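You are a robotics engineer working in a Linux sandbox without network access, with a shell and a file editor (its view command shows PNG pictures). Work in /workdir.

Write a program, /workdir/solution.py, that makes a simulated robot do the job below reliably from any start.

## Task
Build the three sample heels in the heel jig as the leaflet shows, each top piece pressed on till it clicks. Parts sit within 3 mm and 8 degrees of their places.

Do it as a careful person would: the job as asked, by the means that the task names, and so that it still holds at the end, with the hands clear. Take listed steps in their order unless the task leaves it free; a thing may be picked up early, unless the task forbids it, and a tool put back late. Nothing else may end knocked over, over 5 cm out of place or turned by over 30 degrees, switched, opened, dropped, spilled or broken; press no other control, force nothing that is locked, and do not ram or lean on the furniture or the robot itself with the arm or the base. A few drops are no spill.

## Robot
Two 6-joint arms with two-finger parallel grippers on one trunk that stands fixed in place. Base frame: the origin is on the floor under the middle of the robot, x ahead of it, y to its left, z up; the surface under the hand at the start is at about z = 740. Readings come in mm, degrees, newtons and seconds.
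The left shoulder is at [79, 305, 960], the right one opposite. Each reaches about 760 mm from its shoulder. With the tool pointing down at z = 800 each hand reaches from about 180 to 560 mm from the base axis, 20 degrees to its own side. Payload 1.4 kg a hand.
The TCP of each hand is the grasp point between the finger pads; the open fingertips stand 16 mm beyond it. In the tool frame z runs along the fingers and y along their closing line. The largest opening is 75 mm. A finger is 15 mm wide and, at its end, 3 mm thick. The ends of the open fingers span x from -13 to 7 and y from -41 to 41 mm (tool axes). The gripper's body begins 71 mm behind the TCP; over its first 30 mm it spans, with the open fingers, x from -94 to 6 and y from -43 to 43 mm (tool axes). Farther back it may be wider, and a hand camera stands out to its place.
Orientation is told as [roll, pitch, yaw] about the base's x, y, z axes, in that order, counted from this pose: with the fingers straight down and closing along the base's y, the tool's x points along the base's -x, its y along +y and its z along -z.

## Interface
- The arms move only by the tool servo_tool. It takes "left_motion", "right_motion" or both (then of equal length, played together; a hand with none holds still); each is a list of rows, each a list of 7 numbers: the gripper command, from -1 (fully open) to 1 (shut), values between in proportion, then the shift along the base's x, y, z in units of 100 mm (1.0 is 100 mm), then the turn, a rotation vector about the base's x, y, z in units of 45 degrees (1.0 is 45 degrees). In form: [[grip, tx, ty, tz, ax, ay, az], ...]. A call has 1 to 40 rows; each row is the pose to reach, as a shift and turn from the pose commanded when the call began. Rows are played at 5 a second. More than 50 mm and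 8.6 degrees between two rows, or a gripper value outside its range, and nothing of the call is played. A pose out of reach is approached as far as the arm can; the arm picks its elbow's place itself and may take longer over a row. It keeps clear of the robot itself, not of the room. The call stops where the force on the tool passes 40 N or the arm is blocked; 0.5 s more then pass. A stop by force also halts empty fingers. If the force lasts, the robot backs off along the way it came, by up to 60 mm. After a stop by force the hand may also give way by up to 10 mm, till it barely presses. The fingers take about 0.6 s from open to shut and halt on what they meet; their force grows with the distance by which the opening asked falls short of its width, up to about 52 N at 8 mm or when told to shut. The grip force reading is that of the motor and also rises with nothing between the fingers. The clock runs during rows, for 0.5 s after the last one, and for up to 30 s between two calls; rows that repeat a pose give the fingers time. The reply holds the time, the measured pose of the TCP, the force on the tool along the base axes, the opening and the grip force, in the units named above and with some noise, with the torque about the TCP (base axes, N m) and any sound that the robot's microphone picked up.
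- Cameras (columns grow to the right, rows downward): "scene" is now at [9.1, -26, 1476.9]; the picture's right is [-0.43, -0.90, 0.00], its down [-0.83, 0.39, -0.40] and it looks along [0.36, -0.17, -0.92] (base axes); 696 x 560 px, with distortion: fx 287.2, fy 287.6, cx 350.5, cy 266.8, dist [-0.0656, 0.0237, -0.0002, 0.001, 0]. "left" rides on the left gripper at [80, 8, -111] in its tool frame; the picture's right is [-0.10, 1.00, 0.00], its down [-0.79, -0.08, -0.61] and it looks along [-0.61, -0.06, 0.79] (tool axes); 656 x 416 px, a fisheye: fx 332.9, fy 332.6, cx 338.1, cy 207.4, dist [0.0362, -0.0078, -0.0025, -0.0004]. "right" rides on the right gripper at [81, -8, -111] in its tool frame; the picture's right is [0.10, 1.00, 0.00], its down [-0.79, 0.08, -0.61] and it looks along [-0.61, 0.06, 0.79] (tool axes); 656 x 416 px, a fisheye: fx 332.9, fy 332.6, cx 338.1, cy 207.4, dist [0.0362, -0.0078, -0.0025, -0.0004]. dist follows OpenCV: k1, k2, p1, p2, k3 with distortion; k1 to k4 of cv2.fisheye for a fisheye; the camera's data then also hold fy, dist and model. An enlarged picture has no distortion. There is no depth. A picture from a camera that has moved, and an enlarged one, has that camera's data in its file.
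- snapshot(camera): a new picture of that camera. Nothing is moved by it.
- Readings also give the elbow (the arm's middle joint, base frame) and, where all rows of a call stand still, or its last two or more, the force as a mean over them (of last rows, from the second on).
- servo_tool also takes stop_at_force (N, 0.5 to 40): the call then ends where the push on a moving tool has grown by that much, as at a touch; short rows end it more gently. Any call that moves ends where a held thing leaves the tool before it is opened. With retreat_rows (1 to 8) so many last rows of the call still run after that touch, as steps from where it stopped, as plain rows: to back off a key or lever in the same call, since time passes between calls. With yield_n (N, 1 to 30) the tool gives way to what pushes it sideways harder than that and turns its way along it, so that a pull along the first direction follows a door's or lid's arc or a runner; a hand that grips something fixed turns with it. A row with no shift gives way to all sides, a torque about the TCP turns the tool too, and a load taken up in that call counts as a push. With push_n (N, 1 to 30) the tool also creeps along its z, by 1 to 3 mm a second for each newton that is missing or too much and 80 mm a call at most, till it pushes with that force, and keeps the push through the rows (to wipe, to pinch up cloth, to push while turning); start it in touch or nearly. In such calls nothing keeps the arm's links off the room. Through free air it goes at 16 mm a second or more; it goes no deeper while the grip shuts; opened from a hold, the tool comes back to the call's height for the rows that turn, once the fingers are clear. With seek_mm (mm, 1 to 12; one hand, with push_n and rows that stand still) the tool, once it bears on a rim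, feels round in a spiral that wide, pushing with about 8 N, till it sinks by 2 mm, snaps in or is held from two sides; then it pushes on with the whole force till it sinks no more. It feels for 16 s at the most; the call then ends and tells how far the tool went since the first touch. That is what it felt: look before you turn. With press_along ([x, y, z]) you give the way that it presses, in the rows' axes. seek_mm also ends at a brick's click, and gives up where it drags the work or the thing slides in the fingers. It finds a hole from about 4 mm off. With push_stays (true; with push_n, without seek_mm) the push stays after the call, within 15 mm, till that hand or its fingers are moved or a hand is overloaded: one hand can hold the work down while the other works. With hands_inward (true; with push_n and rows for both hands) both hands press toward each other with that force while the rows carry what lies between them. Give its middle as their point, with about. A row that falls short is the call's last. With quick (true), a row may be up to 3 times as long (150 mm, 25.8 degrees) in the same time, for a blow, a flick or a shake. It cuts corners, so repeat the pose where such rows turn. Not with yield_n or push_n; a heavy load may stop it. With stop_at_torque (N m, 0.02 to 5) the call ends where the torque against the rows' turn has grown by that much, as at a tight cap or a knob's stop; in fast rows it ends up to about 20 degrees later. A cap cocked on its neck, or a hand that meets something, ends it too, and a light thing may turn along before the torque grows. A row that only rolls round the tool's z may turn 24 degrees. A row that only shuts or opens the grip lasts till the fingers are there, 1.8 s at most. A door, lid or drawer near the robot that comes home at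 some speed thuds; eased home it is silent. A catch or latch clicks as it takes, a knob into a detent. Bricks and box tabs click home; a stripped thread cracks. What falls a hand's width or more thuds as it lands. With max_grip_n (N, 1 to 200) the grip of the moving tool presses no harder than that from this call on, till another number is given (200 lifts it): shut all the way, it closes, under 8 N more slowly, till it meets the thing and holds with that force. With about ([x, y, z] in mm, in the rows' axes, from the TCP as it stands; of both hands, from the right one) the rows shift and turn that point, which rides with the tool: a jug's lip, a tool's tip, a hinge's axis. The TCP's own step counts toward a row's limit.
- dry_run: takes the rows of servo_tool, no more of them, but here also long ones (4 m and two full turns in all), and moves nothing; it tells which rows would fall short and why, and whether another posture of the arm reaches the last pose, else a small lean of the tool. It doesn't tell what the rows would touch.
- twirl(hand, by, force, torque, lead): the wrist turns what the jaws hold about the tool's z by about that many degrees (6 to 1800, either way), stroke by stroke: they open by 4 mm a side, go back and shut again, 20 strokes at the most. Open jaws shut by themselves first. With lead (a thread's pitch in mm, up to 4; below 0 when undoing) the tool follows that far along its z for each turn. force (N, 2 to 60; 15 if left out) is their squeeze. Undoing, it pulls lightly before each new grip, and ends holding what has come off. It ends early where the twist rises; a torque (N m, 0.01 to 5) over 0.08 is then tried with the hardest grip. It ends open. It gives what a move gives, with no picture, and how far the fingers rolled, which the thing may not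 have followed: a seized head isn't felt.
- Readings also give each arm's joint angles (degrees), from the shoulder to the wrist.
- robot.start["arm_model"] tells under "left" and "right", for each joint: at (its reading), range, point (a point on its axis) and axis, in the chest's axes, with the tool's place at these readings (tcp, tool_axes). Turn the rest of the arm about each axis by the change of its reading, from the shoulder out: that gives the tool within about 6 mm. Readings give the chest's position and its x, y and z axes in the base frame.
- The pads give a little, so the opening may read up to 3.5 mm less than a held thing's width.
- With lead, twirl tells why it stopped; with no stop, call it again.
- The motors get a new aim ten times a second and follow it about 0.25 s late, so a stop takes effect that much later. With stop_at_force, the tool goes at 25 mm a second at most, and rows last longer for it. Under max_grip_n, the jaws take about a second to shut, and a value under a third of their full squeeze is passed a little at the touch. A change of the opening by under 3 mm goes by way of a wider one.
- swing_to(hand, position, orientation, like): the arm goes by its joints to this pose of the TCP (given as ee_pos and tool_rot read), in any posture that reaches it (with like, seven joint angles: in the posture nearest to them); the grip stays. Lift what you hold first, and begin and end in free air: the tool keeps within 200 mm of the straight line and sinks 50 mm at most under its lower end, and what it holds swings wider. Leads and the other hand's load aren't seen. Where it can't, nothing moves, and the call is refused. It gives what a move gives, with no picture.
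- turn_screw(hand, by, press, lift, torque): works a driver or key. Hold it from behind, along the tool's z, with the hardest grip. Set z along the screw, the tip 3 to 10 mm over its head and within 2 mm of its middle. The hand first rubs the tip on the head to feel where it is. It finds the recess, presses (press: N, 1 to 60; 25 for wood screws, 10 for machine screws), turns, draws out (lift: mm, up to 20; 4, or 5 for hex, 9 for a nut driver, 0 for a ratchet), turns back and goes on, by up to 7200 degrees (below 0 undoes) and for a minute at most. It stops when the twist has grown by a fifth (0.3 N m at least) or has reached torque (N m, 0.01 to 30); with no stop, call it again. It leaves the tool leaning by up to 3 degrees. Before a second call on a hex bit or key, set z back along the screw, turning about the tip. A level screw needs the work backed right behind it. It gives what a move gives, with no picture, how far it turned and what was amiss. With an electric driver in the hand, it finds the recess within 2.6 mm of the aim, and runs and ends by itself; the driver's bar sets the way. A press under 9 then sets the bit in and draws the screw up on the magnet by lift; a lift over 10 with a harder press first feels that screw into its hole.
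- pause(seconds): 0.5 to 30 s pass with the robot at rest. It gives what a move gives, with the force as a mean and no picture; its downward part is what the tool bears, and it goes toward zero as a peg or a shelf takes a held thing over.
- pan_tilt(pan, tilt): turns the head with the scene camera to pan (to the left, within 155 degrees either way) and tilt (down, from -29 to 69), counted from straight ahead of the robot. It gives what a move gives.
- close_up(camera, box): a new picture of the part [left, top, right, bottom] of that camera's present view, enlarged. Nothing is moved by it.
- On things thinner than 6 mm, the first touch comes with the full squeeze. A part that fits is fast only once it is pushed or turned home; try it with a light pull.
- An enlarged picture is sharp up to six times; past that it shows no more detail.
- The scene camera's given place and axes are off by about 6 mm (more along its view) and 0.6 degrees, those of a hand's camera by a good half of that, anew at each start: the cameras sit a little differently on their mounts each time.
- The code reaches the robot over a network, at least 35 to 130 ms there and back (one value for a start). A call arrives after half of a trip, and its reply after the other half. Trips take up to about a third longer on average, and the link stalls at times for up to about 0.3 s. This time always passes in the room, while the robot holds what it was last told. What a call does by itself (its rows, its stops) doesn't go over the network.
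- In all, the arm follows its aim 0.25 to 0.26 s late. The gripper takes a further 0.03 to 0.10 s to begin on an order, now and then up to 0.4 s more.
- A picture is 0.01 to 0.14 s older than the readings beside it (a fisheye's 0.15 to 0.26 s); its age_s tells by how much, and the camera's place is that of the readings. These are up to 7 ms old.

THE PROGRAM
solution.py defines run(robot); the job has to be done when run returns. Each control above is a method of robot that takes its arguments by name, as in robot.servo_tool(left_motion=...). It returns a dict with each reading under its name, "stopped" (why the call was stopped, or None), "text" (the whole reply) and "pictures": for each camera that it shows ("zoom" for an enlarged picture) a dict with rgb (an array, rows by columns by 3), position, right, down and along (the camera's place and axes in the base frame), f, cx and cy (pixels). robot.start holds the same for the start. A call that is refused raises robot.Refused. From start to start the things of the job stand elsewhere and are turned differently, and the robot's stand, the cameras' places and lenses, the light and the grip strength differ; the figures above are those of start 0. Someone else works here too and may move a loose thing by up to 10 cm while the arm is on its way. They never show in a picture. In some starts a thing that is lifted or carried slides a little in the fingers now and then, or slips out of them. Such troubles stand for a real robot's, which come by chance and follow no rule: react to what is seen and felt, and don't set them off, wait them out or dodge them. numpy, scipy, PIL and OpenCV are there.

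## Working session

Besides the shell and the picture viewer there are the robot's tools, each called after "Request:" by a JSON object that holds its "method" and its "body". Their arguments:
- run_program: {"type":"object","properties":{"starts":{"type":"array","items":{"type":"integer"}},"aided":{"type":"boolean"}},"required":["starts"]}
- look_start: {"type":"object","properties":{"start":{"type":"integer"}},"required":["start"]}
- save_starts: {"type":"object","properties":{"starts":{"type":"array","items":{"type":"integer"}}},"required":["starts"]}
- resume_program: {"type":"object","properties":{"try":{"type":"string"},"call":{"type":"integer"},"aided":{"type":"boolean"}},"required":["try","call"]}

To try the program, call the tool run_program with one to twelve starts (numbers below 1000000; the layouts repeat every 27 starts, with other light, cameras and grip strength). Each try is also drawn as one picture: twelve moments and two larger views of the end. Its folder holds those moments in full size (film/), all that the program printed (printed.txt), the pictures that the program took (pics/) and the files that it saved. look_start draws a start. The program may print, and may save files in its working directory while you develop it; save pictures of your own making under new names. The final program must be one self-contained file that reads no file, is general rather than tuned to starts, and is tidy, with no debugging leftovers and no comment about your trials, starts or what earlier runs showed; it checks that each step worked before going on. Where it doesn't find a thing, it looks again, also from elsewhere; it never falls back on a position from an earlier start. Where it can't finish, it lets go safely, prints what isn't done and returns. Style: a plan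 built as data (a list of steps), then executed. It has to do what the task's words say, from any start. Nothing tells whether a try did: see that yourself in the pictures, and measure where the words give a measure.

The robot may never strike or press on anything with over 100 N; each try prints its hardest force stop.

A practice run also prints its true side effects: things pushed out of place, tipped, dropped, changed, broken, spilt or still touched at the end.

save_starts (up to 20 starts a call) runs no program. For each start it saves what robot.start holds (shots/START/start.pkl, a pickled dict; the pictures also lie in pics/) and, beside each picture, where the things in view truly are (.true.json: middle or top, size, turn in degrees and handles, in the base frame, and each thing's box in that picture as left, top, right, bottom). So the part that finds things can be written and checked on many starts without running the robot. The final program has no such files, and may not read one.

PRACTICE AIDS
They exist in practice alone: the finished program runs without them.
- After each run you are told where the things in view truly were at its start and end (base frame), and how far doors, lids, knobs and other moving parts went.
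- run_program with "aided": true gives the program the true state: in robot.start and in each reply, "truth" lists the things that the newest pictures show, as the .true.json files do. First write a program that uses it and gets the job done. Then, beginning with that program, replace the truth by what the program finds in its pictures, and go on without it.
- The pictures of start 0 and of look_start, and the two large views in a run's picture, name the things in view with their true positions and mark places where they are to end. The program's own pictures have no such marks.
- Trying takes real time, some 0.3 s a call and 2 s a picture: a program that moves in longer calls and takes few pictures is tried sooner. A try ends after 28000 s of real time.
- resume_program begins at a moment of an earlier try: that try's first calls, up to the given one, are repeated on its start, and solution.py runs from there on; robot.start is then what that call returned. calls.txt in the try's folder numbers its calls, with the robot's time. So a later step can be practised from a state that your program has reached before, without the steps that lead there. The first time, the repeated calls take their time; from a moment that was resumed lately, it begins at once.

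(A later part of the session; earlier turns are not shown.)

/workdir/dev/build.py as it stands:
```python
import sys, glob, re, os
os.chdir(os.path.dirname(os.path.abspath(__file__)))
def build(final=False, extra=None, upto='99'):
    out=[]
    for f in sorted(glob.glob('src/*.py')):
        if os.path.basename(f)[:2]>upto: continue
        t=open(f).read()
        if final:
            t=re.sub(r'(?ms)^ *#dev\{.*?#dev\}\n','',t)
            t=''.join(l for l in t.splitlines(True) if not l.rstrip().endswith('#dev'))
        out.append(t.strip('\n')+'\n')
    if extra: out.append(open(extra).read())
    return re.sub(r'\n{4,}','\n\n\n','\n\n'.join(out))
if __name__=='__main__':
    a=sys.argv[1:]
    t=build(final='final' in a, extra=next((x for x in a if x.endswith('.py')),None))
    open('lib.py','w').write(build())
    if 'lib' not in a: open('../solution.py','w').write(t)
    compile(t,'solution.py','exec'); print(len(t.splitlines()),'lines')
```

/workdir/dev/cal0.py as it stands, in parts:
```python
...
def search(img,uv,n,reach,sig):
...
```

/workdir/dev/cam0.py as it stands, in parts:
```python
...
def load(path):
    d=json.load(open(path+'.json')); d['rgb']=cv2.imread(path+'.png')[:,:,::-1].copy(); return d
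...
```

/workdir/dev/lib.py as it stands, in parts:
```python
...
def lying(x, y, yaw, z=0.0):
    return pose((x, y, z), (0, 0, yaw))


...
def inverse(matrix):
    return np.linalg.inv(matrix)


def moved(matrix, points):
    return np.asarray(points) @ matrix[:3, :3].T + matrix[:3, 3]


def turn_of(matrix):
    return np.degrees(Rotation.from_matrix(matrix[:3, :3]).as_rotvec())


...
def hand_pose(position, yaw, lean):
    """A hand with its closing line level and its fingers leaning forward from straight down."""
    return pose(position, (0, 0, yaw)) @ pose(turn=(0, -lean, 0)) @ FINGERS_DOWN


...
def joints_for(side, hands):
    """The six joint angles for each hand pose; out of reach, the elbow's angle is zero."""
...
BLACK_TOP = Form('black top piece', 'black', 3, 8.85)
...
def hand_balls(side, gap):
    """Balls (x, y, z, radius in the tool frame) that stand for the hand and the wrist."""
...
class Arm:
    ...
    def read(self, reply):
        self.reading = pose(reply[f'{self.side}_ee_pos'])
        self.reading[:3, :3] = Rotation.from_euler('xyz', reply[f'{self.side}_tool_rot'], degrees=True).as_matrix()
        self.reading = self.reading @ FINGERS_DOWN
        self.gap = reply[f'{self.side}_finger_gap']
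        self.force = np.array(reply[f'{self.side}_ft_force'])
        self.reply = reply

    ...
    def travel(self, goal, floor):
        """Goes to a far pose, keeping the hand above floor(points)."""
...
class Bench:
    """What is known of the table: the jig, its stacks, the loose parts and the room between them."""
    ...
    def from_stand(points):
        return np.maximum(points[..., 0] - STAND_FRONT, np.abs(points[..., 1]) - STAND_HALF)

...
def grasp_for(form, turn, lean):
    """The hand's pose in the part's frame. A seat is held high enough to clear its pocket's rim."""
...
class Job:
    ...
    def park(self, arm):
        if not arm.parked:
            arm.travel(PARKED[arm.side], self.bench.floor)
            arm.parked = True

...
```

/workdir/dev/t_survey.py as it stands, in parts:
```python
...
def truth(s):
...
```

Request:
{"method": "run_program", "body": {"starts": [3]}}

```text
start 3: the program ran to its end; ended at 674 s after 380 calls; force stops 0; side effects: none; picture: runs/014_start3/film.png
truly, at the start (base frame, mm): low heel seat middle [290.0, -108.0, 758.0], turned 61.0 degrees; large lift middle [374.0, 334.0, 744.0], turned 122.0 degrees; middling lift middle [539.0, 103.0, 744.0], turned -34.0 degrees; medium heel seat middle [384.0, -483.0, 762.0], turned -67.0 degrees; large lift middle [595.0, -174.0, 744.0], turned -156.0 degrees; middling lift middle [374.0, 108.0, 744.0], turned 89.0 degrees; small lift middle [321.0, -9.0, 744.0], turned -99.0 degrees; high heel seat middle [366.0, -337.0, 766.0], turned -31.0 degrees; large lift middle [263.0, 169.0, 744.0], turned -77.0 degrees; middling lift middle [341.0, -231.0, 744.0], turned 64.0 degrees; small lift middle [574.0, -292.0, 744.0], turned -3.0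 degrees; tiny lift middle [485.0, 229.0, 744.0], turned -14.0 degrees; top piece middle [263.0, -467.0, 744.0], turned -150.0 degrees; top piece middle [285.0, -310.0, 744.0], turned 169.0 degrees; top piece middle [603.0, -7.0, 744.0], turned -162.0 degrees
truly, at the end (base frame, mm): low heel seat middle [474.0, -4.0, 766.0], turned -90.0 degrees; large lift middle [473.0, -4.0, 767.0], turned -89.0 degrees; middling lift middle [472.0, -4.0, 775.0], turned -90.0 degrees; medium heel seat middle [474.0, -90.0, 770.0], turned -90.0 degrees; large lift middle [472.0, -176.0, 767.0], turned -90.0 degrees; middling lift middle [472.0, -90.0, 775.0], turned -90.0 degrees; small lift middle [471.0, -90.0, 783.0], turned -91.0 degrees; high heel seat middle [473.0, -176.0, 774.0], turned -90.0 degrees; large lift middle [473.0, -90.0, 767.0], turned -89.0 degrees; middling lift middle [471.0, -176.0, 775.0], turned -91.0 degrees; small lift middle [470.0, -176.0, 783.0], turned -90.0 degrees; tiny lift middle [470.0, -176.0, 791.0], turned -90.0 degrees; top piece middle [263.0, -467.0, 744.0], turned -150.0 degrees; top piece middle [285.0, -310.0, 744.0], turned 169.0 degrees; top piece middle [603.0, -7.0, 744.0], turned -162.0 degrees
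[]
the fingers did not close on the black top piece
```

```bash
cd /workdir/runs/014_start3; grep -E 'STEP|OFF| IN |HOME' notes.txt | cut -c1-130; tail -12 notes.txt | cut -c1-220
```

```text
[7] == STEP low heel seat LOW right (0, 10) [ 294.54 -111.97] False 24.02
[12]  OFF [-3.08 -0.99 11.83] [-0.06  0.99  0.09]
[13]  IN 0 [5.33 2.51 1.17] [ 0.4  -0.19  0.26] entry 5.00
[14]  IN 1 [ 0.81  0.13 -0.15] [-0.03  0.86  0.49] entry 5.00
[15]  IN 2 [-3.5  -2.76  0.  ] [-0.47  1.5   0.41] entry 5.00
[16]  IN 3 [3.4  1.78 0.72] [0.46 0.44 0.54] entry 5.00
[17]  IN 4 [-1.01 -0.29 -3.56] [0.19 0.94 0.29] entry 5.00
[18]  HOME [-0.82  0.13  1.12] [0.19 1.03 0.57]
[19] == STEP medium heel seat MEDIUM right (0, 10) [ 376.73 -482.83] False 0.00
[23]  OFF [-3.68  1.58 10.66] [-0.47  0.79  0.29]
[24]  IN 0 [ 4.4  -1.03 -0.24] [-0.74 -0.4   0.17] entry 5.00
[25]  IN 1 [-0.87  0.28 -2.08] [-0.08  0.72  0.21] entry 5.00
[26]  HOME [-0.05  0.41  0.45] [0.05 0.33 0.13]
[27] == STEP high heel seat HIGH right (0, 10) [ 361.68 -341.35] False 0.00
[31]  OFF [-2.55  1.06 11.67] [-0.14  0.35  0.35]
[32]  IN 0 [ 2.43  0.16 -0.07] [-0.48 -0.13  0.26] entry 5.00
[33]  IN 1 [-0.07 -0.1  -2.6 ] [-0.55  0.5   0.29] entry 5.00
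[34]  HOME [-0.08 -0.07  0.51] [-0.6   0.59  0.07]
[35] == STEP large lift LOW left (180, 10) [373.32 328.55] [490. 405.] 28.13
[39] == STEP large lift LOW left (0, 18) [489.98 406.13] False 2.78
[43]  OFF [0.55 1.02 8.4 ] [ 0.49 -0.39  0.69]
[44]  IN 0 [ 0.71 -3.02 -2.27] [0.28 0.29 0.59] entry 21.95
[45]  HOME [ 2.91 -4.67 19.73] [ 0.27 -0.1   0.72]
[46]  IN 1 [-1.06  1.62 -2.38] [1.57 0.64 0.79] entry 21.95
[47]  HOME [-0.46  0.56 -0.21] [1.78 1.08 0.74]
[48] == STEP large lift MEDIUM right (90, 18) [255.96 163.41] [ 460. -525.] 27.21
[51] == STEP large lift MEDIUM right (0, 10) [ 460.27 -524.71] False 0.01
[56]  OFF [-3.02  0.19 12.13] [-0.19  0.38  0.08]
[57]  IN 0 [ 4.78  0.09 -1.04] [-0.48 -0.36  0.17] entry 29.95
[58]  IN 1 [-2.4  -0.7  -0.61] [-0.41  1.49  0.35] entry 29.95
[59]  IN 2 [-0.61 -0.48 -5.61] [-0.23  1.43  0.76] entry 29.95
[60]  HOME [-0.67 -0.32  0.77] [-0.37  2.6   0.8 ]
[61] == STEP large lift HIGH right (90, 25) [ 587.64 -169.36] [ 400. -465.] 28.25
[64] == STEP large lift HIGH right (0, 10) [ 400.27 -464.69] False 0.00
[68]  OFF [-0.76  1.61 11.98] [-0.11  0.43  0.42]
[69]  IN 0 [ 2.38 -1.42 -0.64] [-1.02  0.55  0.62] entry 37.95
[70]  IN 1 [-0.19  0.26 -4.13] [-0.31  1.41  0.73] entry 37.95
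[71]  HOME [0.45 0.44 1.52] [-0.55  2.85  0.63]
[72]  IN 2 [ 0.99  0.9  -1.71] [-0.11  1.09  0.6 ] entry 37.95
[73]  HOME [0.16 0.12 0.3 ] [-0.9   2.78  0.34]
[74] == STEP middling lift LOW left (0, 25) [531.27  96.38] False 8.73
[78]  OFF [-2.52 -0.28  9.37] [ 0.17  0.35 -0.32]
[79]  IN 0 [ 2.61 -2.24 -0.76] [ 0.44 -0.39  0.02] entry 13.95
[80]  IN 1 [ 1.92 -1.18 -0.66] [ 0.8  -0.34 -0.  ] entry 13.95
[81]  IN 2 [-1.11  0.79 -4.12] [1.17 0.38 0.08] entry 13.95
[82]  HOME [-0.71  0.08  0.13] [ 0.66 -0.14  0.37]
[83] == STEP middling lift MEDIUM left (180, 10) [375.3  104.54] [310. 105.] 25.08
[86] == STEP middling lift MEDIUM right (0, 10) [309.04 106.02] False 0.08
[90]  OFF [-1.11 -0.88 13.27] [-0.53  0.23 -0.28]
[91]  IN 0 [ 2.4  -0.35 -0.37] [-0.59  0.28 -0.01] entry 21.95
[92]  IN 1 [ 1.79  1.72 -0.3 ] [0.2 0.6 0.1] entry 21.95
[93]  IN 2 [-1.41 -0.24 -1.11] [-0.14  1.3   0.12] entry 21.95
[94]  IN 3 [-0.85 -0.35 -2.36] [-0.13  1.22  0.15] entry 21.95
[95]  HOME [-0.47  0.34  1.58] [0.17 0.83 0.35]
[96]  IN 4 [ 2.26  0.46 -0.52] [0.17 0.25 0.12] entry 21.95
[97]  IN 5 [1.94 0.03 1.21] [-0.09  0.33  0.02] entry 21.95
[98]  IN 6 [-0.36 -0.08 -1.78] [0.19 0.97 0.22] entry 21.95
[99]  HOME [-0.59  0.12  1.07] [-0.05  1.14  0.15]
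[100] == STEP middling lift HIGH right (180, 10) [ 342.85 -231.96] [ 310. -165.] 25.20
[103] == STEP middling lift HIGH right (0, 10) [ 309.16 -164.86] False 0.23
[107]  OFF [ 0.79  1.81 12.56] [ 0.23 -0.24  0.24]
[108]  IN 0 [ 4.06  0.22 -0.16] [-0.4   0.14 -0.34] entry 29.95
[109]  IN 1 [-0.26 -0.15 -4.22] [-0.51  1.28 -0.42] entry 29.95
[110]  HOME [-0.76  0.24  1.73] [-0.56  1.16 -1.02]
[111]  IN 2 [ 2.02  0.47 -0.54] [-0.44  0.49 -0.63] entry 29.95
[112]  IN 3 [-1.89 -0.62 -0.32] [-0.51  1.44 -0.62] entry 29.95
[113]  IN 4 [-0.42 -0.29 -4.48] [-0.6   1.23 -0.54] entry 29.95
[114]  HOME [-0.89  0.17  0.97] [-0.53  1.3  -0.75]
[115] == STEP small lift MEDIUM right (0, 10) [314.72 -10.36] False 0.31
[119]  OFF [ 0.41 -0.1  13.07] [ 0.02 -0.16 -0.48]
[120]  IN 0 [4.16 1.04 0.78] [-0.01  0.24 -1.32] entry 13.95
[121]  IN 1 [-1.52 -0.78 -0.73] [-0.39  1.64 -1.34] entry 13.95
[122]  IN 2 [-1.01 -0.48 -0.66] [-0.45  1.6  -1.41] entry 13.95
[123]  IN 3 [-1.15 -0.3  -0.75] [-0.58  1.57 -1.52] entry 13.95
[124]  IN 4 [ 1.65  0.17 -2.73] [-0.04  1.01 -1.29] entry 13.95
[125]  HOME [0.63 0.07 0.21] [ 0.06  1.99 -1.35]
[126] == STEP small lift HIGH right (0, 18) [ 570.04 -294.42] False 11.78
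[130]  OFF [ 0.19  2.81 13.37] [-0.04 -0.18  0.21]
[131]  IN 0 [ 3.56  0.8  -0.69] [-0.97  0.21  0.1 ] entry 21.95
[132]  IN 1 [-1.35 -0.01 -3.32] [-1.21  1.45 -0.03] entry 21.95
[133]  HOME [-1.36 -0.24  1.18] [-1.01  2.38  0.08]
[134] == STEP tiny lift HIGH left (0, 10) [478.73 220.66] [310.  15.] 25.00
[137] == STEP tiny lift HIGH right (0, 10) [310.66  14.59] False 0.00
[141]  OFF [ 1.46  0.68 15.86] [-0.02 -0.34  0.29]
[142]  IN 0 [ 2.45  0.02 -0.67] [-0.28  0.52  0.24] entry 13.95
[143]  IN 1 [ 0.83  0.8  -1.27] [-0.02  0.92  0.26] entry 13.95
[144]  IN 2 [-2.59 -0.73 -0.35] [-0.42  1.67  0.34] entry 13.95
[145]  IN 3 [ 0.34 -0.16 -2.93] [-0.27  1.04  0.3 ] entry 13.95
[146]  HOME [ 0.4  -0.17  0.5 ] [0.16 1.84 0.4 ]
[147] == STEP black top piece LOW right (0, 18) [ 260.85 -461.77] False 2.09
[146]   move [ 0.3  -0.2   1.55] [ 0.1  -0.1   0.02] F [-0.2  0.  -2. ] sur [ 0.    0.19  0.05 -0.11 -0.    0.  ] dq [ 0.   -2.28 -2.39  4.67  0.    0.  ]
[147] pocket HIGH [-0.28  0.42 -0.99 -0.27  0.01 -0.2  -0.05  0.38 -0.26 -0.11 -0.15 -0.05  0.82 -0.41  0.24 -0.08 -0.45  0.27 -0.02 -0.23  0.11 -0.03] 0.83 475
[147]   stack [  1.9  -86.35   1.77   0.17] [  1.8  -85.28  15.82   1.15] [  1.64 -86.1   23.82  -0.34] [  1.66 -86.22  31.82   0.11] [  1.67 -86.24  39.82   0.14]
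[147] == STEP black top piece LOW right (0, 18) [ 260.85 -461.77] False 2.09
[147]   move [-2.45  2.39 -0.94] [ 0.27  0.46 -0.29] F [-0.2  0.3  2.8] sur [-0.18  0.12 -0.28 -0.43  0.21 -0.43] dq [-53.31 -41.16  63.04 -30.95  -4.86   6.26]
[148] sight black top piece [ 4.77 10.28 -2.16  0.7  -0.24  0.32 -0.14] 1.00 97
[148]   move [-0.29 -0.16 -0.35] [0.04 0.02 0.44] F [1.2 0.1 1.8] sur [ 0.11 -0.07 -0.04  0.13 -0.2   0.52] dq [ -3.39  11.39  -0.73 -11.36   0.34  -3.29]
[149] sight black top piece [ 0.92  1.14 -0.01  0.    0.1  -0.    0.07] 1.00 97
[149]   move [ 0.53  1.39 15.39] [0.2  0.13 0.37] F [ 0.6 -0.4  1.1] sur [-0.23  3.73  1.03 -4.98 -0.1  -0.  ] dq [-0.06  4.09  1.13 -5.43 -0.09  0.  ]
[149]   move [-0.67  2.29 15.09] [0.41 0.37 0.33] F [1.  0.4 0.6] sur [-0.24  3.75  0.98 -5.26 -0.1  -0.  ] dq [-0.25  3.73  1.03 -4.98 -0.1   0.  ]
[149]   move [-1.67  3.39 14.89] [0.53 0.55 0.39] F [ 0.5 -0.1  0.1] sur [-0.3   3.83  0.85 -5.43 -0.08  0.  ] dq [-0.24  3.75  0.98 -5.26 -0.1   0.  ]
[149]   grip 0 0.00 37.90
```

```bash
cd /workdir/runs/014_start3; sed -n '/\[11\] load/,/\[18\]  HOME/p' notes.txt | grep -E 'move|pocket|IN' | cut -c1-220; tail -8 calls.txt; cd ../../dev; python3 - <<'E'
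import pickle
from lib import *
L=pickle.load(open('../runs/014_start3/log.pkl','rb'))
ms=[l for l in L if l['k']=='move' and not l['learn'] and l['heading'][2]==0 and l['heading'][4]!=0]
for l in ms[:40]: print(l['side'][0], 'got-wanted',(l['got']-l['wanted'])[:5],'lead',l['lead'][:5])
print(joints_for('right',lying(260.85,-461.77,-60,740)@grasp_for(BLACK_TOP,0,18).pose), lying(260.85,-461.77,-60,740)@grasp_for(BLACK_TOP,0,18).pose)
E
```

```text
[11] pocket LOW [-3.92  6.39 -1.43  1.17 -0.52  0.04  0.  ] 0.99 146
[11]   move [-2.16 -1.05 -0.83] [-0.12  0.57  0.07] F [-10.8  -7.    0.2] sur [ 0.03 -0.02 -0.14 -0.37 -0.25  0.06] dq [-1.05  3.94 -4.15  0.34 -1.27 -1.66]
[12] pocket LOW [-1.39 -0.2   0.    0.12  0.36  0.04  0.  ] 0.99 100
[12]   move [3.39 2.56 5.01] [ 0.53 -0.85  0.25] F [0. 1. 1.] sur [-0.    0.36  0.    0.25  0.02  0.  ] dq [ 0.    1.89  0.   -2.05 -0.29  0.  ]
[13] pocket LOW [ 1.41 -0.14 -0.19 -0.12 -0.15 -0.01  0.  ] 0.99 99
[13]  IN 0 [5.33 2.51 1.17] [ 0.4  -0.19  0.26] entry 5.00
[13]   move [2.48 2.14 3.33] [ 0.47 -0.71  0.27] F [-0.2  0.9  1.2] sur [-0.    0.36  0.    0.47 -0.    0.  ] dq [0.   0.58 0.   1.49 0.3  0.  ]
[14] pocket LOW [ 0.16  0.02  0.23  0.01  0.02 -0.01  0.  ] 0.97 98
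[14]  IN 1 [ 0.81  0.13 -0.15] [-0.03  0.86  0.49] entry 5.00
[14]   move [-0.68 -0.32  3.13] [-0.01  0.02 -0.03] F [-4.4 -2.5  2.1] sur [-0.    0.44 -0.   -0.34  0.01 -0.  ] dq [0.   0.44 0.   0.57 0.04 0.  ]
[15] pocket LOW [ 0.18 -0.06  0.    0.03 -0.06 -0.03  0.  ] 0.98 101
[15]  IN 2 [-3.5  -2.76  0.  ] [-0.47  1.5   0.41] entry 5.00
[15]   move [3.15 2.21 4.75] [ 0.53 -0.86 -0.01] F [-1.4  0.3  1.7] sur [-0.    0.49  0.    0.41  0.07 -0.  ] dq [ 0.    0.49  0.   -1.21  0.01  0.  ]
[16] pocket LOW [-0.22  0.05 -0.15 -0.03  0.08  0.04  0.  ] 0.99 100
[16]  IN 3 [3.4  1.78 0.72] [0.46 0.44 0.54] entry 5.00
[16]   move [ 1.23  1.52 -0.02] [ 0.22 -0.24  0.05] F [-6.4 -3.9 -0.3] sur [-0.   -0.18  0.    0.17 -0.04 -0.  ] dq [0.   0.53 0.   1.07 0.16 0.  ]
[17] pocket LOW [ 0.24  0.1   0.18  0.08 -0.13 -0.04  0.  ] 0.96 100
[17]  IN 4 [-1.01 -0.29 -3.56] [0.19 0.94 0.29] entry 5.00
[17]   move [0.31 0.97 3.01] [ 0.14 -0.17  0.03] F [-3.4 -1.4  1.5] sur [-0.    0.27  0.   -0.22 -0.   -0.  ] dq [ 0.    0.53  0.   -0.41  0.    0.  ]
[18] pocket LOW [ 0.3  -0.43 -0.05 -0.01  0.   -0.03  0.  ] 0.96 100
373 666.7 s servo_tool
374 666.8 s close_up
375 668.6 s servo_tool
376 668.8 s close_up
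377 669.8 s servo_tool
378 671.0 s servo_tool
379 672.3 s servo_tool
380 673.9 s servo_tool
r got-wanted [ 0.04 -0.36 -0.4  -0.25 -0.02] lead [-0.13  0.57 -0.54 -0.2   0.23]
r got-wanted [ 0.05 -0.36 -0.04 -0.47  0.  ] lead [-0.14  0.57 -0.29 -0.2   0.23]
r got-wanted [ 0.01 -0.44  0.13  0.34 -0.01] lead [-0.12  0.57 -0.21 -0.2   0.23]
r got-wanted [ 0.02 -0.49 -0.11 -0.41 -0.07] lead [-0.08  0.57 -0.5  -0.2   0.23]
r got-wanted [ 0.05  0.18 -0.33 -0.17  0.04] lead [-0.05  0.57 -0.35 -0.2   0.23]
r got-wanted [-0.18 -0.28 -0.24 -0.22  0.08] lead [-0.4   0.69 -0.53 -0.41  0.35]
r got-wanted [-0.05 -0.31  0.2  -0.38  0.06] lead [-0.16  0.69 -0.26 -0.41  0.35]
r got-wanted [-0.04 -0.34 -0.19  0.12  0.09] lead [-0.17  0.71 -0.9  -0.23  0.18]
r got-wanted [ 0.08 -0.06 -0.07 -0.07 -0.06] lead [-0.1   0.71 -0.6  -0.23  0.18]
l got-wanted [-0.15  0.27 -0.84  0.15 -0.04] lead [-0.27  0.97 -1.05 -0.14  0.37]
l got-wanted [ 0.01 -0.34 -0.06  0.29 -0.02] lead [-0.09  0.97  0.03 -0.14  0.37]
r got-wanted [-0.17 -0.01 -0.65 -0.05  0.  ] lead [-0.35  0.95 -1.23  0.07  0.17]
r got-wanted [ 0.06 -0.14 -0.25  0.38 -0.21] lead [-0.13  0.95 -0.48  0.07  0.17]
r got-wanted [-0.03  0.1   0.16 -0.03  0.09] lead [-0.14  0.95 -0.2   0.07  0.17]
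r got-wanted [-0.1  -0.46  0.1  -0.22 -0.15] lead [-0.25  0.66 -0.31 -0.35  0.15]
r got-wanted [ 0.05 -0.04  0.2  -0.39 -0.16] lead [-0.12  0.66 -0.24 -0.35  0.15]
r got-wanted [-0.03 -0.44  0.14 -0.24  0.12] lead [-0.11  0.66 -0.12 -0.35  0.15]
l got-wanted [ 0.02 -0.39  0.08 -0.69  0.02] lead [ 0.17  0.85 -0.4  -0.71  0.41]
l got-wanted [ 0.04 -0.22 -0.29 -0.66  0.07] lead [ 0.21  0.85 -0.44 -0.71  0.41]
l got-wanted [ 0.06  0.08  0.   -0.8  -0.01] lead [ 0.18  0.85 -0.38 -0.71  0.41]
r got-wanted [-0.04 -0.39 -0.02 -0.16 -0.09] lead [-0.21  0.57 -0.55 -0.25  0.27]
r got-wanted [-0.05 -0.32 -0.13 -0.38  0.22] lead [-0.13  0.57 -0.45 -0.25  0.27]
r got-wanted [ 0.04 -0.33  0.08 -0.26  0.06] lead [-0.1   0.57 -0.32 -0.25  0.27]
r got-wanted [ 0.1  -0.15  0.04 -0.14  0.08] lead [-0.07  0.57 -0.41 -0.25  0.27]
r got-wanted [ 0.03 -0.65  0.3  -0.39  0.18] lead [-0.08  0.57 -0.37 -0.25  0.27]
r got-wanted [-0.   -0.48 -0.27 -0.14 -0.01] lead [-0.09  0.57 -0.6  -0.25  0.27]
r got-wanted [ 0.11 -0.35 -0.02 -0.25  0.08] lead [-0.04  0.57 -0.54 -0.25  0.27]
r got-wanted [-0.02 -0.29 -0.31 -0.19 -0.12] lead [-0.24  0.7  -0.74 -0.34  0.2 ]
r got-wanted [ 0.04  0.11 -0.08 -0.41 -0.05] lead [-0.16  0.7  -0.41 -0.34  0.2 ]
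r got-wanted [-0.01 -0.49 -0.17 -0.23  0.04] lead [-0.2   0.7  -0.4  -0.34  0.2 ]
r got-wanted [-0.   -0.41 -0.02  0.09  0.1 ] lead [-0.12  0.7  -0.14 -0.34  0.2 ]
r got-wanted [ 0.07  0.06 -0.07 -0.13 -0.05] lead [-0.13  0.7  -0.1  -0.34  0.2 ]
r got-wanted [-0.1  -0.19 -0.61  0.04 -0.01] lead [-0.31  0.83 -1.13  0.03  0.28]
r got-wanted [ 0.04 -0.24 -0.21  0.17 -0.07] lead [-0.13  0.83 -0.57  0.03  0.28]
r got-wanted [-0.03 -0.33 -0.07  0.22  0.11] lead [-0.15  0.83 -0.31  0.03  0.28]
r got-wanted [ 0.02 -0.45  0.1   0.26  0.06] lead [-0.11  0.83 -0.19  0.03  0.28]
r got-wanted [ 0.25 -0.19  0.31 -0.49 -0.17] lead [-0.09  0.83 -0.29  0.03  0.28]
r got-wanted [ 0.05 -0.07 -0.5  -0.05  0.01] lead [-0.22  0.73 -0.83 -0.22  0.3 ]
r got-wanted [-0.01 -0.06  0.07 -0.22  0.14] lead [-0.19  0.73 -0.41 -0.22  0.3 ]
r got-wanted [ 0.01 -0.29 -0.09 -0.17 -0.14] lead [-0.28  0.67 -0.46 -0.2   0.25]
[-37.81  15.68 132.29  15.29  -6.7   21.2 ] [[  -0.48    0.87    0.15  259.44]
 [   0.82    0.5    -0.27 -459.33]
 [  -0.31    0.     -0.95  757.75]
 [   0.      0.      0.      1.  ]]
```

View /workdir/runs/014_start3/film.png

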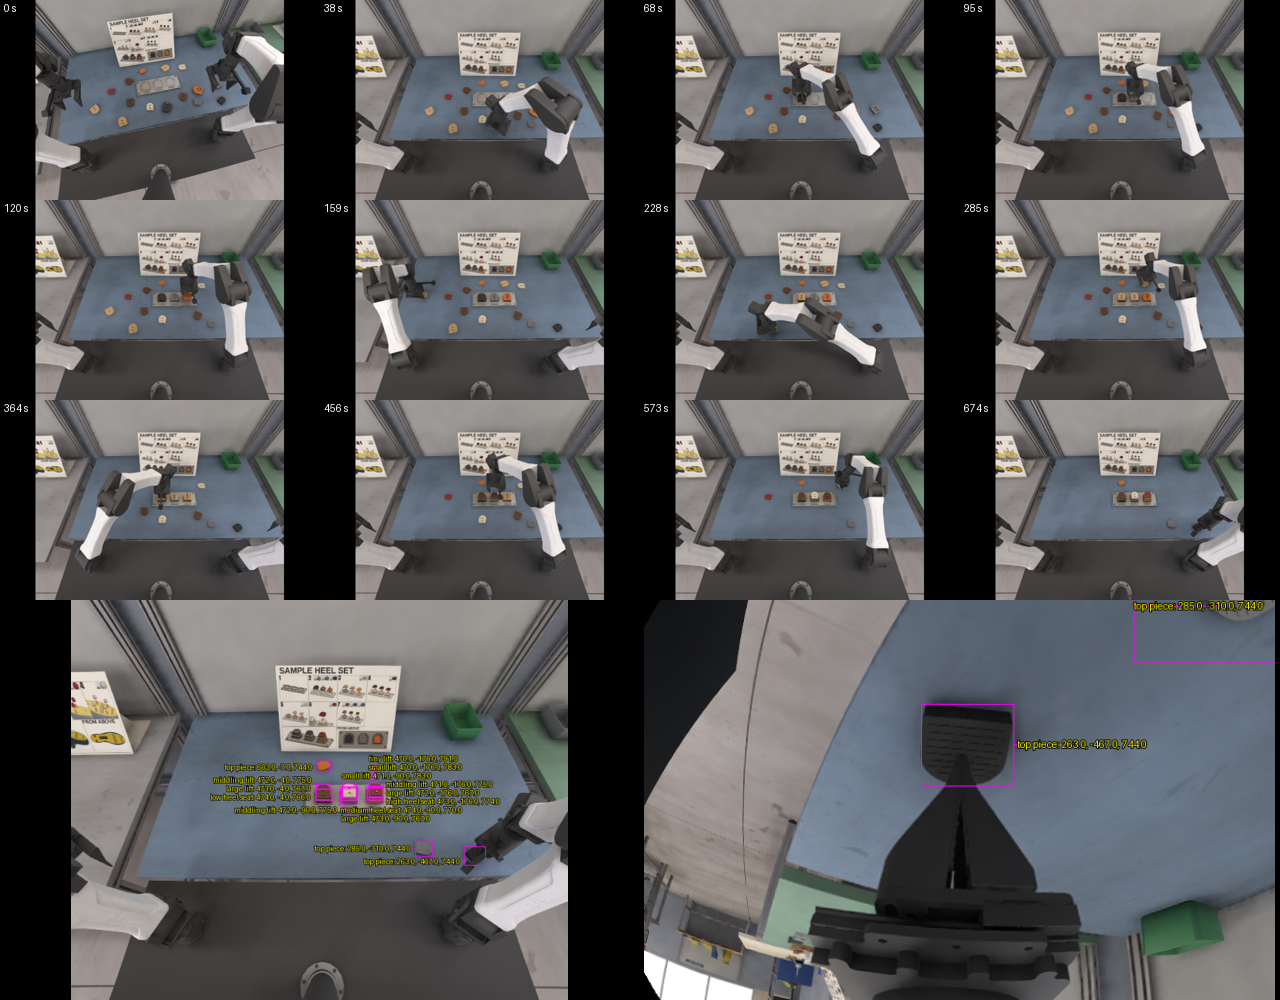

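```bash
cd /workdir/dev; cat > x_plate.py <<'E'
def run(robot):
    job=Job(robot); a=job.arms['right']; job.park(job.arms['left'])
    a.travel(hand_pose((350,-300,900),0,10),job.bench.floor)
    log=[]
    def dry(poses):
        rows=[[-1,*((p-a.aim)[:3,3]/100),*(turn_of(p@inverse(a.aim))/45)] for p in poses]
        try: r=robot.dry_run(right_motion=np.array(rows).tolist())
        except robot.Refused as e: return {'text':'REFUSED '+str(e)}
        return r
    k=0
    for y in (-560,-460,-300,-150,0):
      for z in (758,800,860):
        for yaw,lean in ((0,0),(0,20),(-60,18),(-90,0),(90,0),(-130,0),(60,10),(0,-12)):
            xs=np.arange(380,180,-5.)
            poses=[hand_pose((x,y,z),yaw,lean) for x in xs]
            r=dry(poses); log.append((y,z,yaw,lean,r['text']))
            if k<2: print({kk:(v if kk!='pictures' else 0) for kk,v in r.items() if kk not in robot.start or kk=='text'})
            k+=1
    pickle.dump(log,open('log.pkl','wb'))
E
python3 build.py x_plate.py
```

```text
1301 lines
```

Request:
{"method": "run_program", "body": {"starts": [3]}}

```text
start 3: the program ran to its end; ended at 24 s after 122 calls; force stops 0; side effects: none; picture: runs/015_start3/film.png
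truly, at the start (base frame, mm): low heel seat middle [290.0, -108.0, 758.0], turned 61.0 degrees; large lift middle [374.0, 334.0, 744.0], turned 122.0 degrees; middling lift middle [539.0, 103.0, 744.0], turned -34.0 degrees; medium heel seat middle [384.0, -483.0, 762.0], turned -67.0 degrees; large lift middle [595.0, -174.0, 744.0], turned -156.0 degrees; middling lift middle [374.0, 108.0, 744.0], turned 89.0 degrees; small lift middle [321.0, -9.0, 744.0], turned -99.0 degrees; high heel seat middle [366.0, -337.0, 766.0], turned -31.0 degrees; large lift middle [263.0, 169.0, 744.0], turned -77.0 degrees; middling lift middle [341.0, -231.0, 744.0], turned 64.0 degrees; small lift middle [574.0, -292.0, 744.0], turned -3.0 degrees; tiny lift middle [485.0, 229.0, 744.0], turned -14.0 degrees; top piece middle [263.0, -467.0, 744.0], turned -150.0 degrees; top piece middle [285.0, -310.0, 744.0], turned 169.0 degrees; top piece middle [603.0, -7.0, 744.0], turned -162.0 degrees
truly, at the end (base frame, mm): low heel seat middle [290.0, -108.0, 758.0], turned 61.0 degrees; large lift middle [374.0, 334.0, 744.0], turned 122.0 degrees; middling lift middle [539.0, 103.0, 744.0], turned -34.0 degrees; medium heel seat middle [384.0, -483.0, 762.0], turned -67.0 degrees; large lift middle [595.0, -174.0, 744.0], turned -156.0 degrees; middling lift middle [374.0, 108.0, 744.0], turned 89.0 degrees; small lift middle [321.0, -9.0, 744.0], turned -99.0 degrees; high heel seat middle [366.0, -337.0, 766.0], turned -31.0 degrees; large lift middle [263.0, 169.0, 744.0], turned -77.0 degrees; middling lift middle [341.0, -231.0, 744.0], turned 64.0 degrees; small lift middle [574.0, -292.0, 744.0], turned -3.0 degrees; tiny lift middle [485.0, 229.0, 744.0], turned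 -14.0 degrees; top piece middle [263.0, -467.0, 744.0], turned -150.0 degrees; top piece middle [285.0, -310.0, 744.0], turned 169.0 degrees; top piece middle [603.0, -7.0, 744.0], turned -162.0 degrees
{'text': 'every row is in reach', 'every row is in reach': ''}
{'text': 'every row is in reach', 'every row is in reach': ''}
```

```bash
cd /workdir/dev; python3 - <<'E'
import pickle,re
L=pickle.load(open('../runs/015_start3/log.pkl','rb'))
n=0
for y,z,yaw,lean,t in L:
    if 'every row' not in t and n<3: print(y,z,yaw,lean,t[:700]); n+=1
E
```

```text
-560 758 90 0 right hand would fall short: row 1, 2, 3, 4, 5, 6, 7, 8, 9, 10, 11, 12, 13, 14, 15, 16, 17, 18, 19, 20, 21, 22, 23, 24, 25, 26, 27, 28, 29, 30, 31, 32, 33, 34, 35, 36, 37, 38, 39, 40 (row 1: joint 6 at its end (1 is at the shoulder); short by 15.0 mm and 5.0 degrees; no clear posture reaches the last pose from here)
-560 758 60 10 right hand would fall short: row 37, 38, 39, 40 (row 37: joint 6 at its end (1 is at the shoulder); short by 7.0 mm and 1.0 degrees; no clear posture reaches the last pose from here; it does with the tool turned by [-14.0, -4.0, -2.0] degrees about the base axes)
-560 800 90 0 right hand would fall short: row 1, 2, 3, 4, 5, 6, 7, 8, 9, 10, 11, 12, 13, 14, 15, 16, 17, 18, 19, 20, 21, 22, 23, 24, 25, 26, 27, 28, 29, 30, 31, 32, 33, 34, 35, 36, 37, 38, 39, 40 (row 1: joint 6 at its end (1 is at the shoulder); short by 14.0 mm and 5.0 degrees; no clear posture reaches the last pose from here)
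```

```bash
cd /workdir/dev; python3 - <<'E'
import pickle,re
from lib import *
L=pickle.load(open('../runs/015_start3/log.pkl','rb'))
for y,z,yaw,lean,t in L:
    if 'every row' not in t and 'joint 6' not in t:
        m=re.search(r'\(row (\d+): (.*?); short',t); r=int(m[1]); x=380-5*(r-1)
        h=hand_pose((x,y,z),yaw,lean); b=hand_balls('right',75); p=moved(h,b[:,:3])
        i=np.argmin(np.maximum(Bench.from_stand(p),p[:,2]-895)-b[:,3])
        print(y,z,yaw,lean,'x',x,m[2][:60],'| q',joints_for('right',h).round(0),'ball',b[i],p[i].round(0))
E
```

```text
-460 758 0 20 x 190 the arm would meet the robot's body | q [-54.   8. 142.  17.  16. -53.] ball [ -6.  33. -80.  12.] [ 168. -427.  835.]
-460 758 -60 18 x 245 the arm would meet the robot's body | q [-40.  14. 135.  14.  -6.  19.] ball [  80.   -8. -111.   21.] [ 183. -368.  839.]
-460 758 -130 0 x 220 the arm would meet the robot's body | q [-56.  18. 130.  32.   0.  74.] ball [  5.57 -60.24 -44.82   0.  ] [ 177. -417.  803.]
-460 758 60 10 x 215 the arm would meet the robot's body | q [ -42.   14.  133.   35.   10. -102.] ball [ -6.  33. -80.  12.] [ 182. -450.  838.]
-460 800 0 20 x 185 the arm would meet the robot's body | q [-56.  -4. 139.  33.  16. -54.] ball [ -6.  33. -80.  12.] [ 163. -427.  877.]
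-460 800 -130 0 x 215 the arm would meet the robot's body | q [-57.   8. 128.  44.   0.  73.] ball [  5.57 -60.24 -44.82   0.  ] [ 172. -417.  845.]
-460 800 60 10 x 215 the arm would meet the robot's body | q [ -42.    5.  130.   47.   10. -102.] ball [ -6.  33. -80.  12.] [ 182. -450.  880.]
-460 860 -130 0 x 190 the arm would meet the robot's body | q [-62.  -5. 124.  61.   0.  68.] ball [  5.13 -52.76 -29.18   0.  ] [ 153. -422.  889.]
-460 860 60 10 x 190 the arm would meet the robot's body | q [ -47.   -8.  126.   66.   10. -107.] ball [-24.79  43.69  -3.21   0.  ] [ 164. -417.  867.]
-300 758 0 0 x 200 the arm would meet the robot's body | q [  0.  10. 142.  28.   0.   0.] ball [  80.   -8. -111.   21.] [ 120. -308.  869.]
-300 758 0 20 x 295 the arm would meet the robot's body | q [  0.  11. 140.   9.   0.   0.] ball [  80.   -8. -111.   21.] [ 182. -308.  835.]
-300 758 -60 18 x 245 the arm would meet the robot's body | q [  3.   6. 145.  21. -16.  61.] ball [  80.   -8. -111.   21.] [ 183. -208.  839.]
-300 758 -90 0 x 220 the arm would meet the robot's body | q [-15.   7. 146.  27.   0.  75.] ball [-62.31 -60.24 -44.82   0.  ] [ 160. -362.  803.]
-300 758 90 0 x 220 the arm would meet the robot's body | q [ 15.   7. 146.  27.   0. -75.] ball [-62.31  60.24 -44.82   0.  ] [ 160. -238.  803.]
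-300 758 60 10 x 220 the arm would meet the robot's body | q [  4.   4. 147.  23.   8. -55.] ball [  80.   -8. -111.   21.] [ 178. -389.  853.]
-300 800 0 0 x 210 the arm would meet the robot's body | q [  0.   0. 136.  43.   0.   0.] ball [  80.   -8. -111.   21.] [ 130. -308.  911.]
-300 800 0 20 x 235 the arm would meet the robot's body | q [  0. -15. 149.  26.   0.   0.] ball [  80.   -8. -111.   21.] [ 122. -308.  877.]
-300 800 -60 18 x 225 the arm would meet the robot's body | q [  3. -12. 145.  38. -16.  62.] ball [  80.   -8. -111.   21.] [ 163. -208.  881.]
-300 800 -90 0 x 220 the arm would meet the robot's body | q [-15.  -6. 142.  44.   0.  75.] ball [-62.31 -60.24 -44.82   0.  ] [ 160. -362.  845.]
-300 800 90 0 x 220 the arm would meet the robot's body | q [ 15.  -6. 142.  44.   0. -75.] ball [-62.31  60.24 -44.82   0.  ] [ 160. -238.  845.]
-300 800 60 10 x 220 the arm would meet the robot's body | q [  4.  -9. 143.  40.   8. -55.] ball [  80.   -8. -111.   21.] [ 178. -389.  895.]
-300 800 0 -12 x 195 the arm would meet the robot's body | q [  0.  10. 130.  52.   0.   0.] ball [  35.    0. -115.   20.] [ 185. -300.  920.]
-300 860 0 0 x 220 the arm would meet the robot's body | q [  0.  -8. 127.  61.   0.   0.] ball [ -6. -33. -80.  12.] [ 226. -333.  940.]
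-300 860 0 20 x 260 the arm would meet the robot's body | q [  0. -20. 135.  45.   0.   0.] ball [  80.   -8. -111.   21.] [ 147. -308.  937.]
-300 860 -60 18 x 200 the arm would meet the robot's body | q [  3. -30. 140.  63. -16.  62.] ball [  5.13 -52.76 -29.18   0.  ] [ 147. -314.  886.]
-300 860 -90 0 x 200 the arm would meet the robot's body | q [-17. -23. 137.  66.   0.  73.] ball [-34.5 -45.5 -14.    0. ] [ 154. -334.  874.]
-300 860 90 0 x 200 the arm would meet the robot's body | q [ 17. -23. 137.  66.   0. -73.] ball [-34.5  45.5 -14.    0. ] [ 154. -266.  874.]
-300 860 60 10 x 200 the arm would meet the robot's body | q [  5. -26. 137.  63.   8. -55.] ball [  4.7  45.5 -14.    0. ] [ 157. -283.  873.]
-300 860 0 -12 x 195 the arm would meet the robot's body | q [  0.  -1. 124.  69.   0.   0.] ball [  4.  -37.5  16.    0. ] [ 188. -338.  845.]
-150 758 0 20 x 295 the arm would meet the robot's body | q [ 34.  19. 128.  17. -11.  33.] ball [  80.   -8. -111.   21.] [ 182. -158.  835.]
-150 758 -60 18 x 245 the arm would meet the robot's body | q [ 41.  18. 127.  38. -18. 102.] ball [  80.   -8. -111.   21.] [183. -58. 839.]
-150 758 90 0 x 220 the arm would meet the robot's body | q [ 50.  20. 126.  34.   0. -40.] ball [-62.31  60.24 -44.82   0.  ] [160. -88. 803.]
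-150 758 60 10 x 220 the arm would meet the robot's body | q [ 44.  15. 133.  23.   3. -16.] ball [  80.   -8. -111.   21.] [ 178. -239.  853.]
-150 800 0 20 x 185 the arm would meet the robot's body | q [ 54.  -6. 141.  33. -16.  52.] ball [  80.   -8. -111.   21.] [  72. -158.  877.]
-150 800 -60 18 x 225 the arm would meet the robot's body | q [ 45.   7. 128.  50. -17. 105.] ball [  80.   -8. -111.   21.] [163. -58. 881.]
-150 800 90 0 x 220 the arm would meet the robot's body | q [ 50.  12. 123.  45.   0. -40.] ball [-62.31  60.24 -44.82   0.  ] [160. -88. 845.]
-150 800 60 10 x 220 the arm would meet the robot's body | q [ 44.   5. 130.  35.   3. -16.] ball [  80.   -8. -111.   21.] [ 178. -239.  895.]
-150 860 -60 18 x 200 the arm would meet the robot's body | q [ 49.  -6. 124.  68. -17. 110.] ball [  5.13 -52.76 -29.18   0.  ] [ 147. -164.  886.]
-150 860 90 0 x 200 the arm would meet the robot's body | q [ 54.  -0. 119.  61.   0. -36.] ball [-34.5  45.5 -14.    0. ] [ 154. -116.  874.]
-150 860 60 10 x 200 the arm would meet the robot's body | q [ 48.  -8. 126.  53.   2. -12.] ball [  4.7  45.5 -14.    0. ] [ 157. -133.  873.]
0 758 0 20 x 295 the arm would meet the robot's body | q [ 54.  35.  98.  34. -16.  52.] ball [  80.   -8. -111.   21.] [182.  -8. 835.]
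0 758 90 0 x 220 the arm would meet the robot's body | q [ 65.  40.  91.  49.   0. -25.] ball [-62.31  60.24 -44.82   0.  ] [160.  62. 803.]
0 758 60 10 x 220 the arm would meet the robot's body | q [ 62.  33. 102.  35.  -0.   2.] ball [  80.   -8. -111.   21.] [178. -89. 853.]
0 800 0 20 x 185 the arm would meet the robot's body | q [ 70.  21. 108.  43. -19.  69.] ball [  80.   -8. -111.   21.] [ 72.  -8. 877.]
0 800 90 0 x 220 the arm would meet the robot's body | q [ 65.  34.  89.  57.   0. -25.] ball [-62.31  60.24 -44.82   0.  ] [160.  62. 845.]
0 800 60 10 x 220 the arm would meet the robot's body | q [ 62.  27. 100.  43.  -0.   2.] ball [  80.   -8. -111.   21.] [178. -89. 895.]
0 860 90 0 x 200 the arm would meet the robot's body | q [ 68.  27.  86.  68.   0. -22.] ball [-34.5  45.5 -14.    0. ] [154.  34. 874.]
0 860 60 10 x 200 the arm would meet the robot's body | q [65. 19. 96. 55. -1.  5.] ball [  4.7  45.5 -14.    0. ] [157.  17. 873.]
```

```bash
cd /workdir/dev; cat t_plan.py; python3 - <<'E'
import json,glob,numpy as np
print(open(glob.glob('../shots/4/pics/*scene*.true.json')[0]).read()[:600])
for s in range(20):
    T={}
    for f in glob.glob('../shots/%d/pics/*.true.json'%s):
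        d=json.load(open(f)); d=d if isinstance(d,list) else d.get('things',d)
        for t in d: T[(t['name'],tuple(np.round(t.get('middle',t.get('top'))[:2])))]=t
    P=[(min(np.hypot(p[0]-80,p[1]-y) for y in(300,-300)),n,p) for (n,p) in T if 'leaflet' not in n and 'jig' not in n and 'bin' not in n]
    P.sort(reverse=True)
    print(s,len(P),[(int(d),n[:9],int(p[0]),int(p[1])) for d,n,p in P[:3]],'minx',min(p[0] for _,_,p in P),[(n,p) for n,p in T if 'leaflet' in n or 'jig' in n])
E
```

```text
from t_survey import *
from cam0 import Cam
# plan on true layouts; jig and table map from the raw start picture
for s in map(int,sys.argv[1:]):
    d=pickle.load(open(f'../shots/{s}/start.pkl','rb')); p=Picture(d['pictures']['scene']); b=Bench()
    try: b.find_jig(p,lambda pts:p)
    except Trouble:
        import lib; old=lib.refined; lib.refined=lambda pic,f,pl:(1,pl); b.find_jig(p,lambda pts:p); lib.refined=old
    b.loose=[Part(f,P) for f,P in truth(s)]
    m=np.ones(b.bare.shape,np.uint8); m[int(max(q.pose[0,3] for q in b.loose if abs(q.pose[1,3]-b.jig[1,3])<260)+65-120):]=0
    b.far_from_fixtures=cv2.distanceTransform(m,cv2.DIST_L2,5); b.far_from_fixtures[:,:int(b.jig[1,3]+730-260)]=99; b.far_from_fixtures[:,int(b.jig[1,3]+730+260):]=99
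    r=Router(b); out=[]; t0=time.time()
    for st in PLAN:
        txt=''
        for k in range(4):
            c=[(r.route(q,st.pocket),q) for q in b.loose if q.form is st.form]; c=[x for x in c if x[0]]
            if not c:
                q=next(q for q in b.loose if q.form is st.form); txt+='FAIL%s'%q.pose[:2,3].round(); break
            ro,q=min(c,key=lambda x:x[0].cost); key=next(k for k,v in r.known.items() if v is ro.grasp)
            txt+='%s%d/%d'%(ro.side[0],key[1],key[2])+('>' if ro.spot is not None else '(%d)'%ro.cost)
            if ro.spot is None: break
            q.pose=ro.spot
        b.loose.remove(q); b.stacks[st.pocket].append(Part(q.form,b.place_for(st.pocket))); out.append(txt)
    print(s,b.jig[:2,3].round(),round(yaw_of(b.jig)),' '.join(out),round(time.time()-t0))
{"time_s": 0.0, "things": [{"name": "low heel seat", "centre": [390.0, 447.0, 758.0], "size": [56.0, 60.0, 36.0], "yaw": 156.0, "tilt": 0, "foot_top_z": [740.0, 776.0], "box": [147, 265, 179, 292]}, {"name": "large lift", "centre": [384.0, -77.0, 744.0], "size": [52.0, 57.0, 8.0], "yaw": -163.0, "tilt": 0, "foot_top_z": [740.0, 748.0], "box": [373, 277, 399, 300]}, {"name": "middling lift", "centre": [546.0, 158.0, 744.0], "size": [49.0, 54.0, 8.0], "yaw": 156.0, "tilt": 0, "foot_top_z": [740.0, 748.0], "box": [279, 218, 304, 238]}, {"name": "medium heel seat", "centre": [567.0, -509.0, 762.0]Traceback (most recent call last):
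  File "<stdin>", line 7, in <module>
TypeError: 'NoneType' object is not subscriptable
```

```bash
cd /workdir/dev; grep -n "def truth" -A16 t_survey.py; python3 - <<'E' 2>&1 | tail -22
import sys; sys.argv=['x']
from t_survey import *
for s in range(20):
    P=sorted([(min(np.hypot(p[0,3]-80,p[1,3]-y) for y in(300,-300)),f.name,p) for f,p in truth(s)],key=lambda e:-e[0])
    print(s,len(P),[(int(d),n[:9],int(p[0,3]),int(p[1,3])) for d,n,p in P[:3]],'minx',int(min(p[0,3] for _,_,p in P)))
E
```

```text
3:def truth(s):
4-    T={}
5-    for c in('scene','left','right'):
6-        for t in json.load(open(f'../shots/{s}/pics/000_{c}.true.json'))['things']: T[tuple(t['centre'])]=t
7-    out=[]
8-    for t in T.values():
9-        n=t['name']
10-        if n=='top piece': n={45:'black',42:'grey',38:'orange'}[int(t['size'][0])]+' top piece'
11-        f=next((p.form for p in PLAN if p.form.name==n),None)
12-        if f: out.append((f,lying(*t['centre'][:2],t['yaw']+90,TABLE)@pose((f.back-(f.back+f.hub+f.radius)/2,0,0))))
13-    return out
14-if __name__=='__main__':
15-  for d in sys.argv[1:]:
16-    s=int(d.split('start')[1].strip('/')); L=pickle.load(open(d+'/log.pkl','rb')); T=truth(s); t0=time.time()
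17-    areas=[((x0,y0),(x1,y1)) for x0,x1 in((150,480),(420,830)) for y0,y1 in((-700,-190),(-260,260),(190,700))]
18-    ims=[]
19-    for z,(lo,hi) in zip(L['zooms'],areas):
0 15 [(644, 'grey top ', 684, -78), (630, 'black top', 700, -412), (578, 'large lif', 635, 138)] minx 300
1 15 [(614, 'small lif', 623, -13), (609, 'large lif', 642, 535), (596, 'low heel ', 633, 78)] minx 301
2 15 [(609, 'medium he', 687, -250), (579, 'large lif', 649, 188), (571, 'middling ', 606, 77)] minx 277
3 15 [(599, 'orange to', 602, -5), (529, 'large lif', 592, -169), (498, 'middling ', 536, 99)] minx 257
4 15 [(666, 'middling ', 746, -300), (590, 'high heel', 648, -141), (563, 'middling ', 632, 186)] minx 300
5 15 [(567, 'high heel', 646, -317), (534, 'grey top ', 529, -9), (533, 'orange to', 574, 98)] minx 217
6 15 [(587, 'tiny lift', 605, 37), (539, 'small lif', 617, 249), (533, 'large lif', 593, -157)] minx 258
7 15 [(578, 'small lif', 582, 13), (529, 'large lif', 587, -148), (522, 'grey top ', 601, -322)] minx 242
8 15 [(597, 'large lif', 603, 11), (574, 'large lif', 623, -112), (530, 'middling ', 608, 246)] minx 277
9 15 [(644, 'large lif', 714, 185), (605, 'large lif', 648, -89), (551, 'grey top ', 630, -268)] minx 325
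10 15 [(591, 'large lif', 607, -32), (580, 'tiny lift', 624, 100), (525, 'black top', 594, -194)] minx 266
11 15 [(606, 'low heel ', 612, -9), (571, 'tiny lift', 622, 120), (559, 'large lif', 638, 281)] minx 268
12 15 [(567, 'middling ', 616, -486), (516, 'black top', 591, -224), (481, 'medium he', 537, -150)] minx 201
13 15 [(629, 'middling ', 706, 358), (577, 'grey top ', 642, -168), (577, 'orange to', 606, 63)] minx 291
14 15 [(606, 'black top', 647, -85), (577, 'middling ', 657, 322), (552, 'high heel', 631, -292)] minx 314
15 15 [(522, 'tiny lift', 594, 389), (493, 'medium he', 572, -264), (442, 'orange to', 518, 236)] minx 208
16 15 [(595, 'tiny lift', 656, 151), (569, 'high heel', 578, -23), (532, 'medium he', 593, -155)] minx 293
17 15 [(639, 'large lif', 674, -65), (616, 'orange to', 641, 45), (569, 'grey top ', 631, -155)] minx 325
18 15 [(639, 'large lif', 645, 0), (603, 'grey top ', 639, -71), (600, 'middling ', 651, 115)] minx 290
19 15 [(540, 'large lif', 532, 3), (511, 'black top', 562, -131), (503, 'high heel', 583, -271)] minx 230
```

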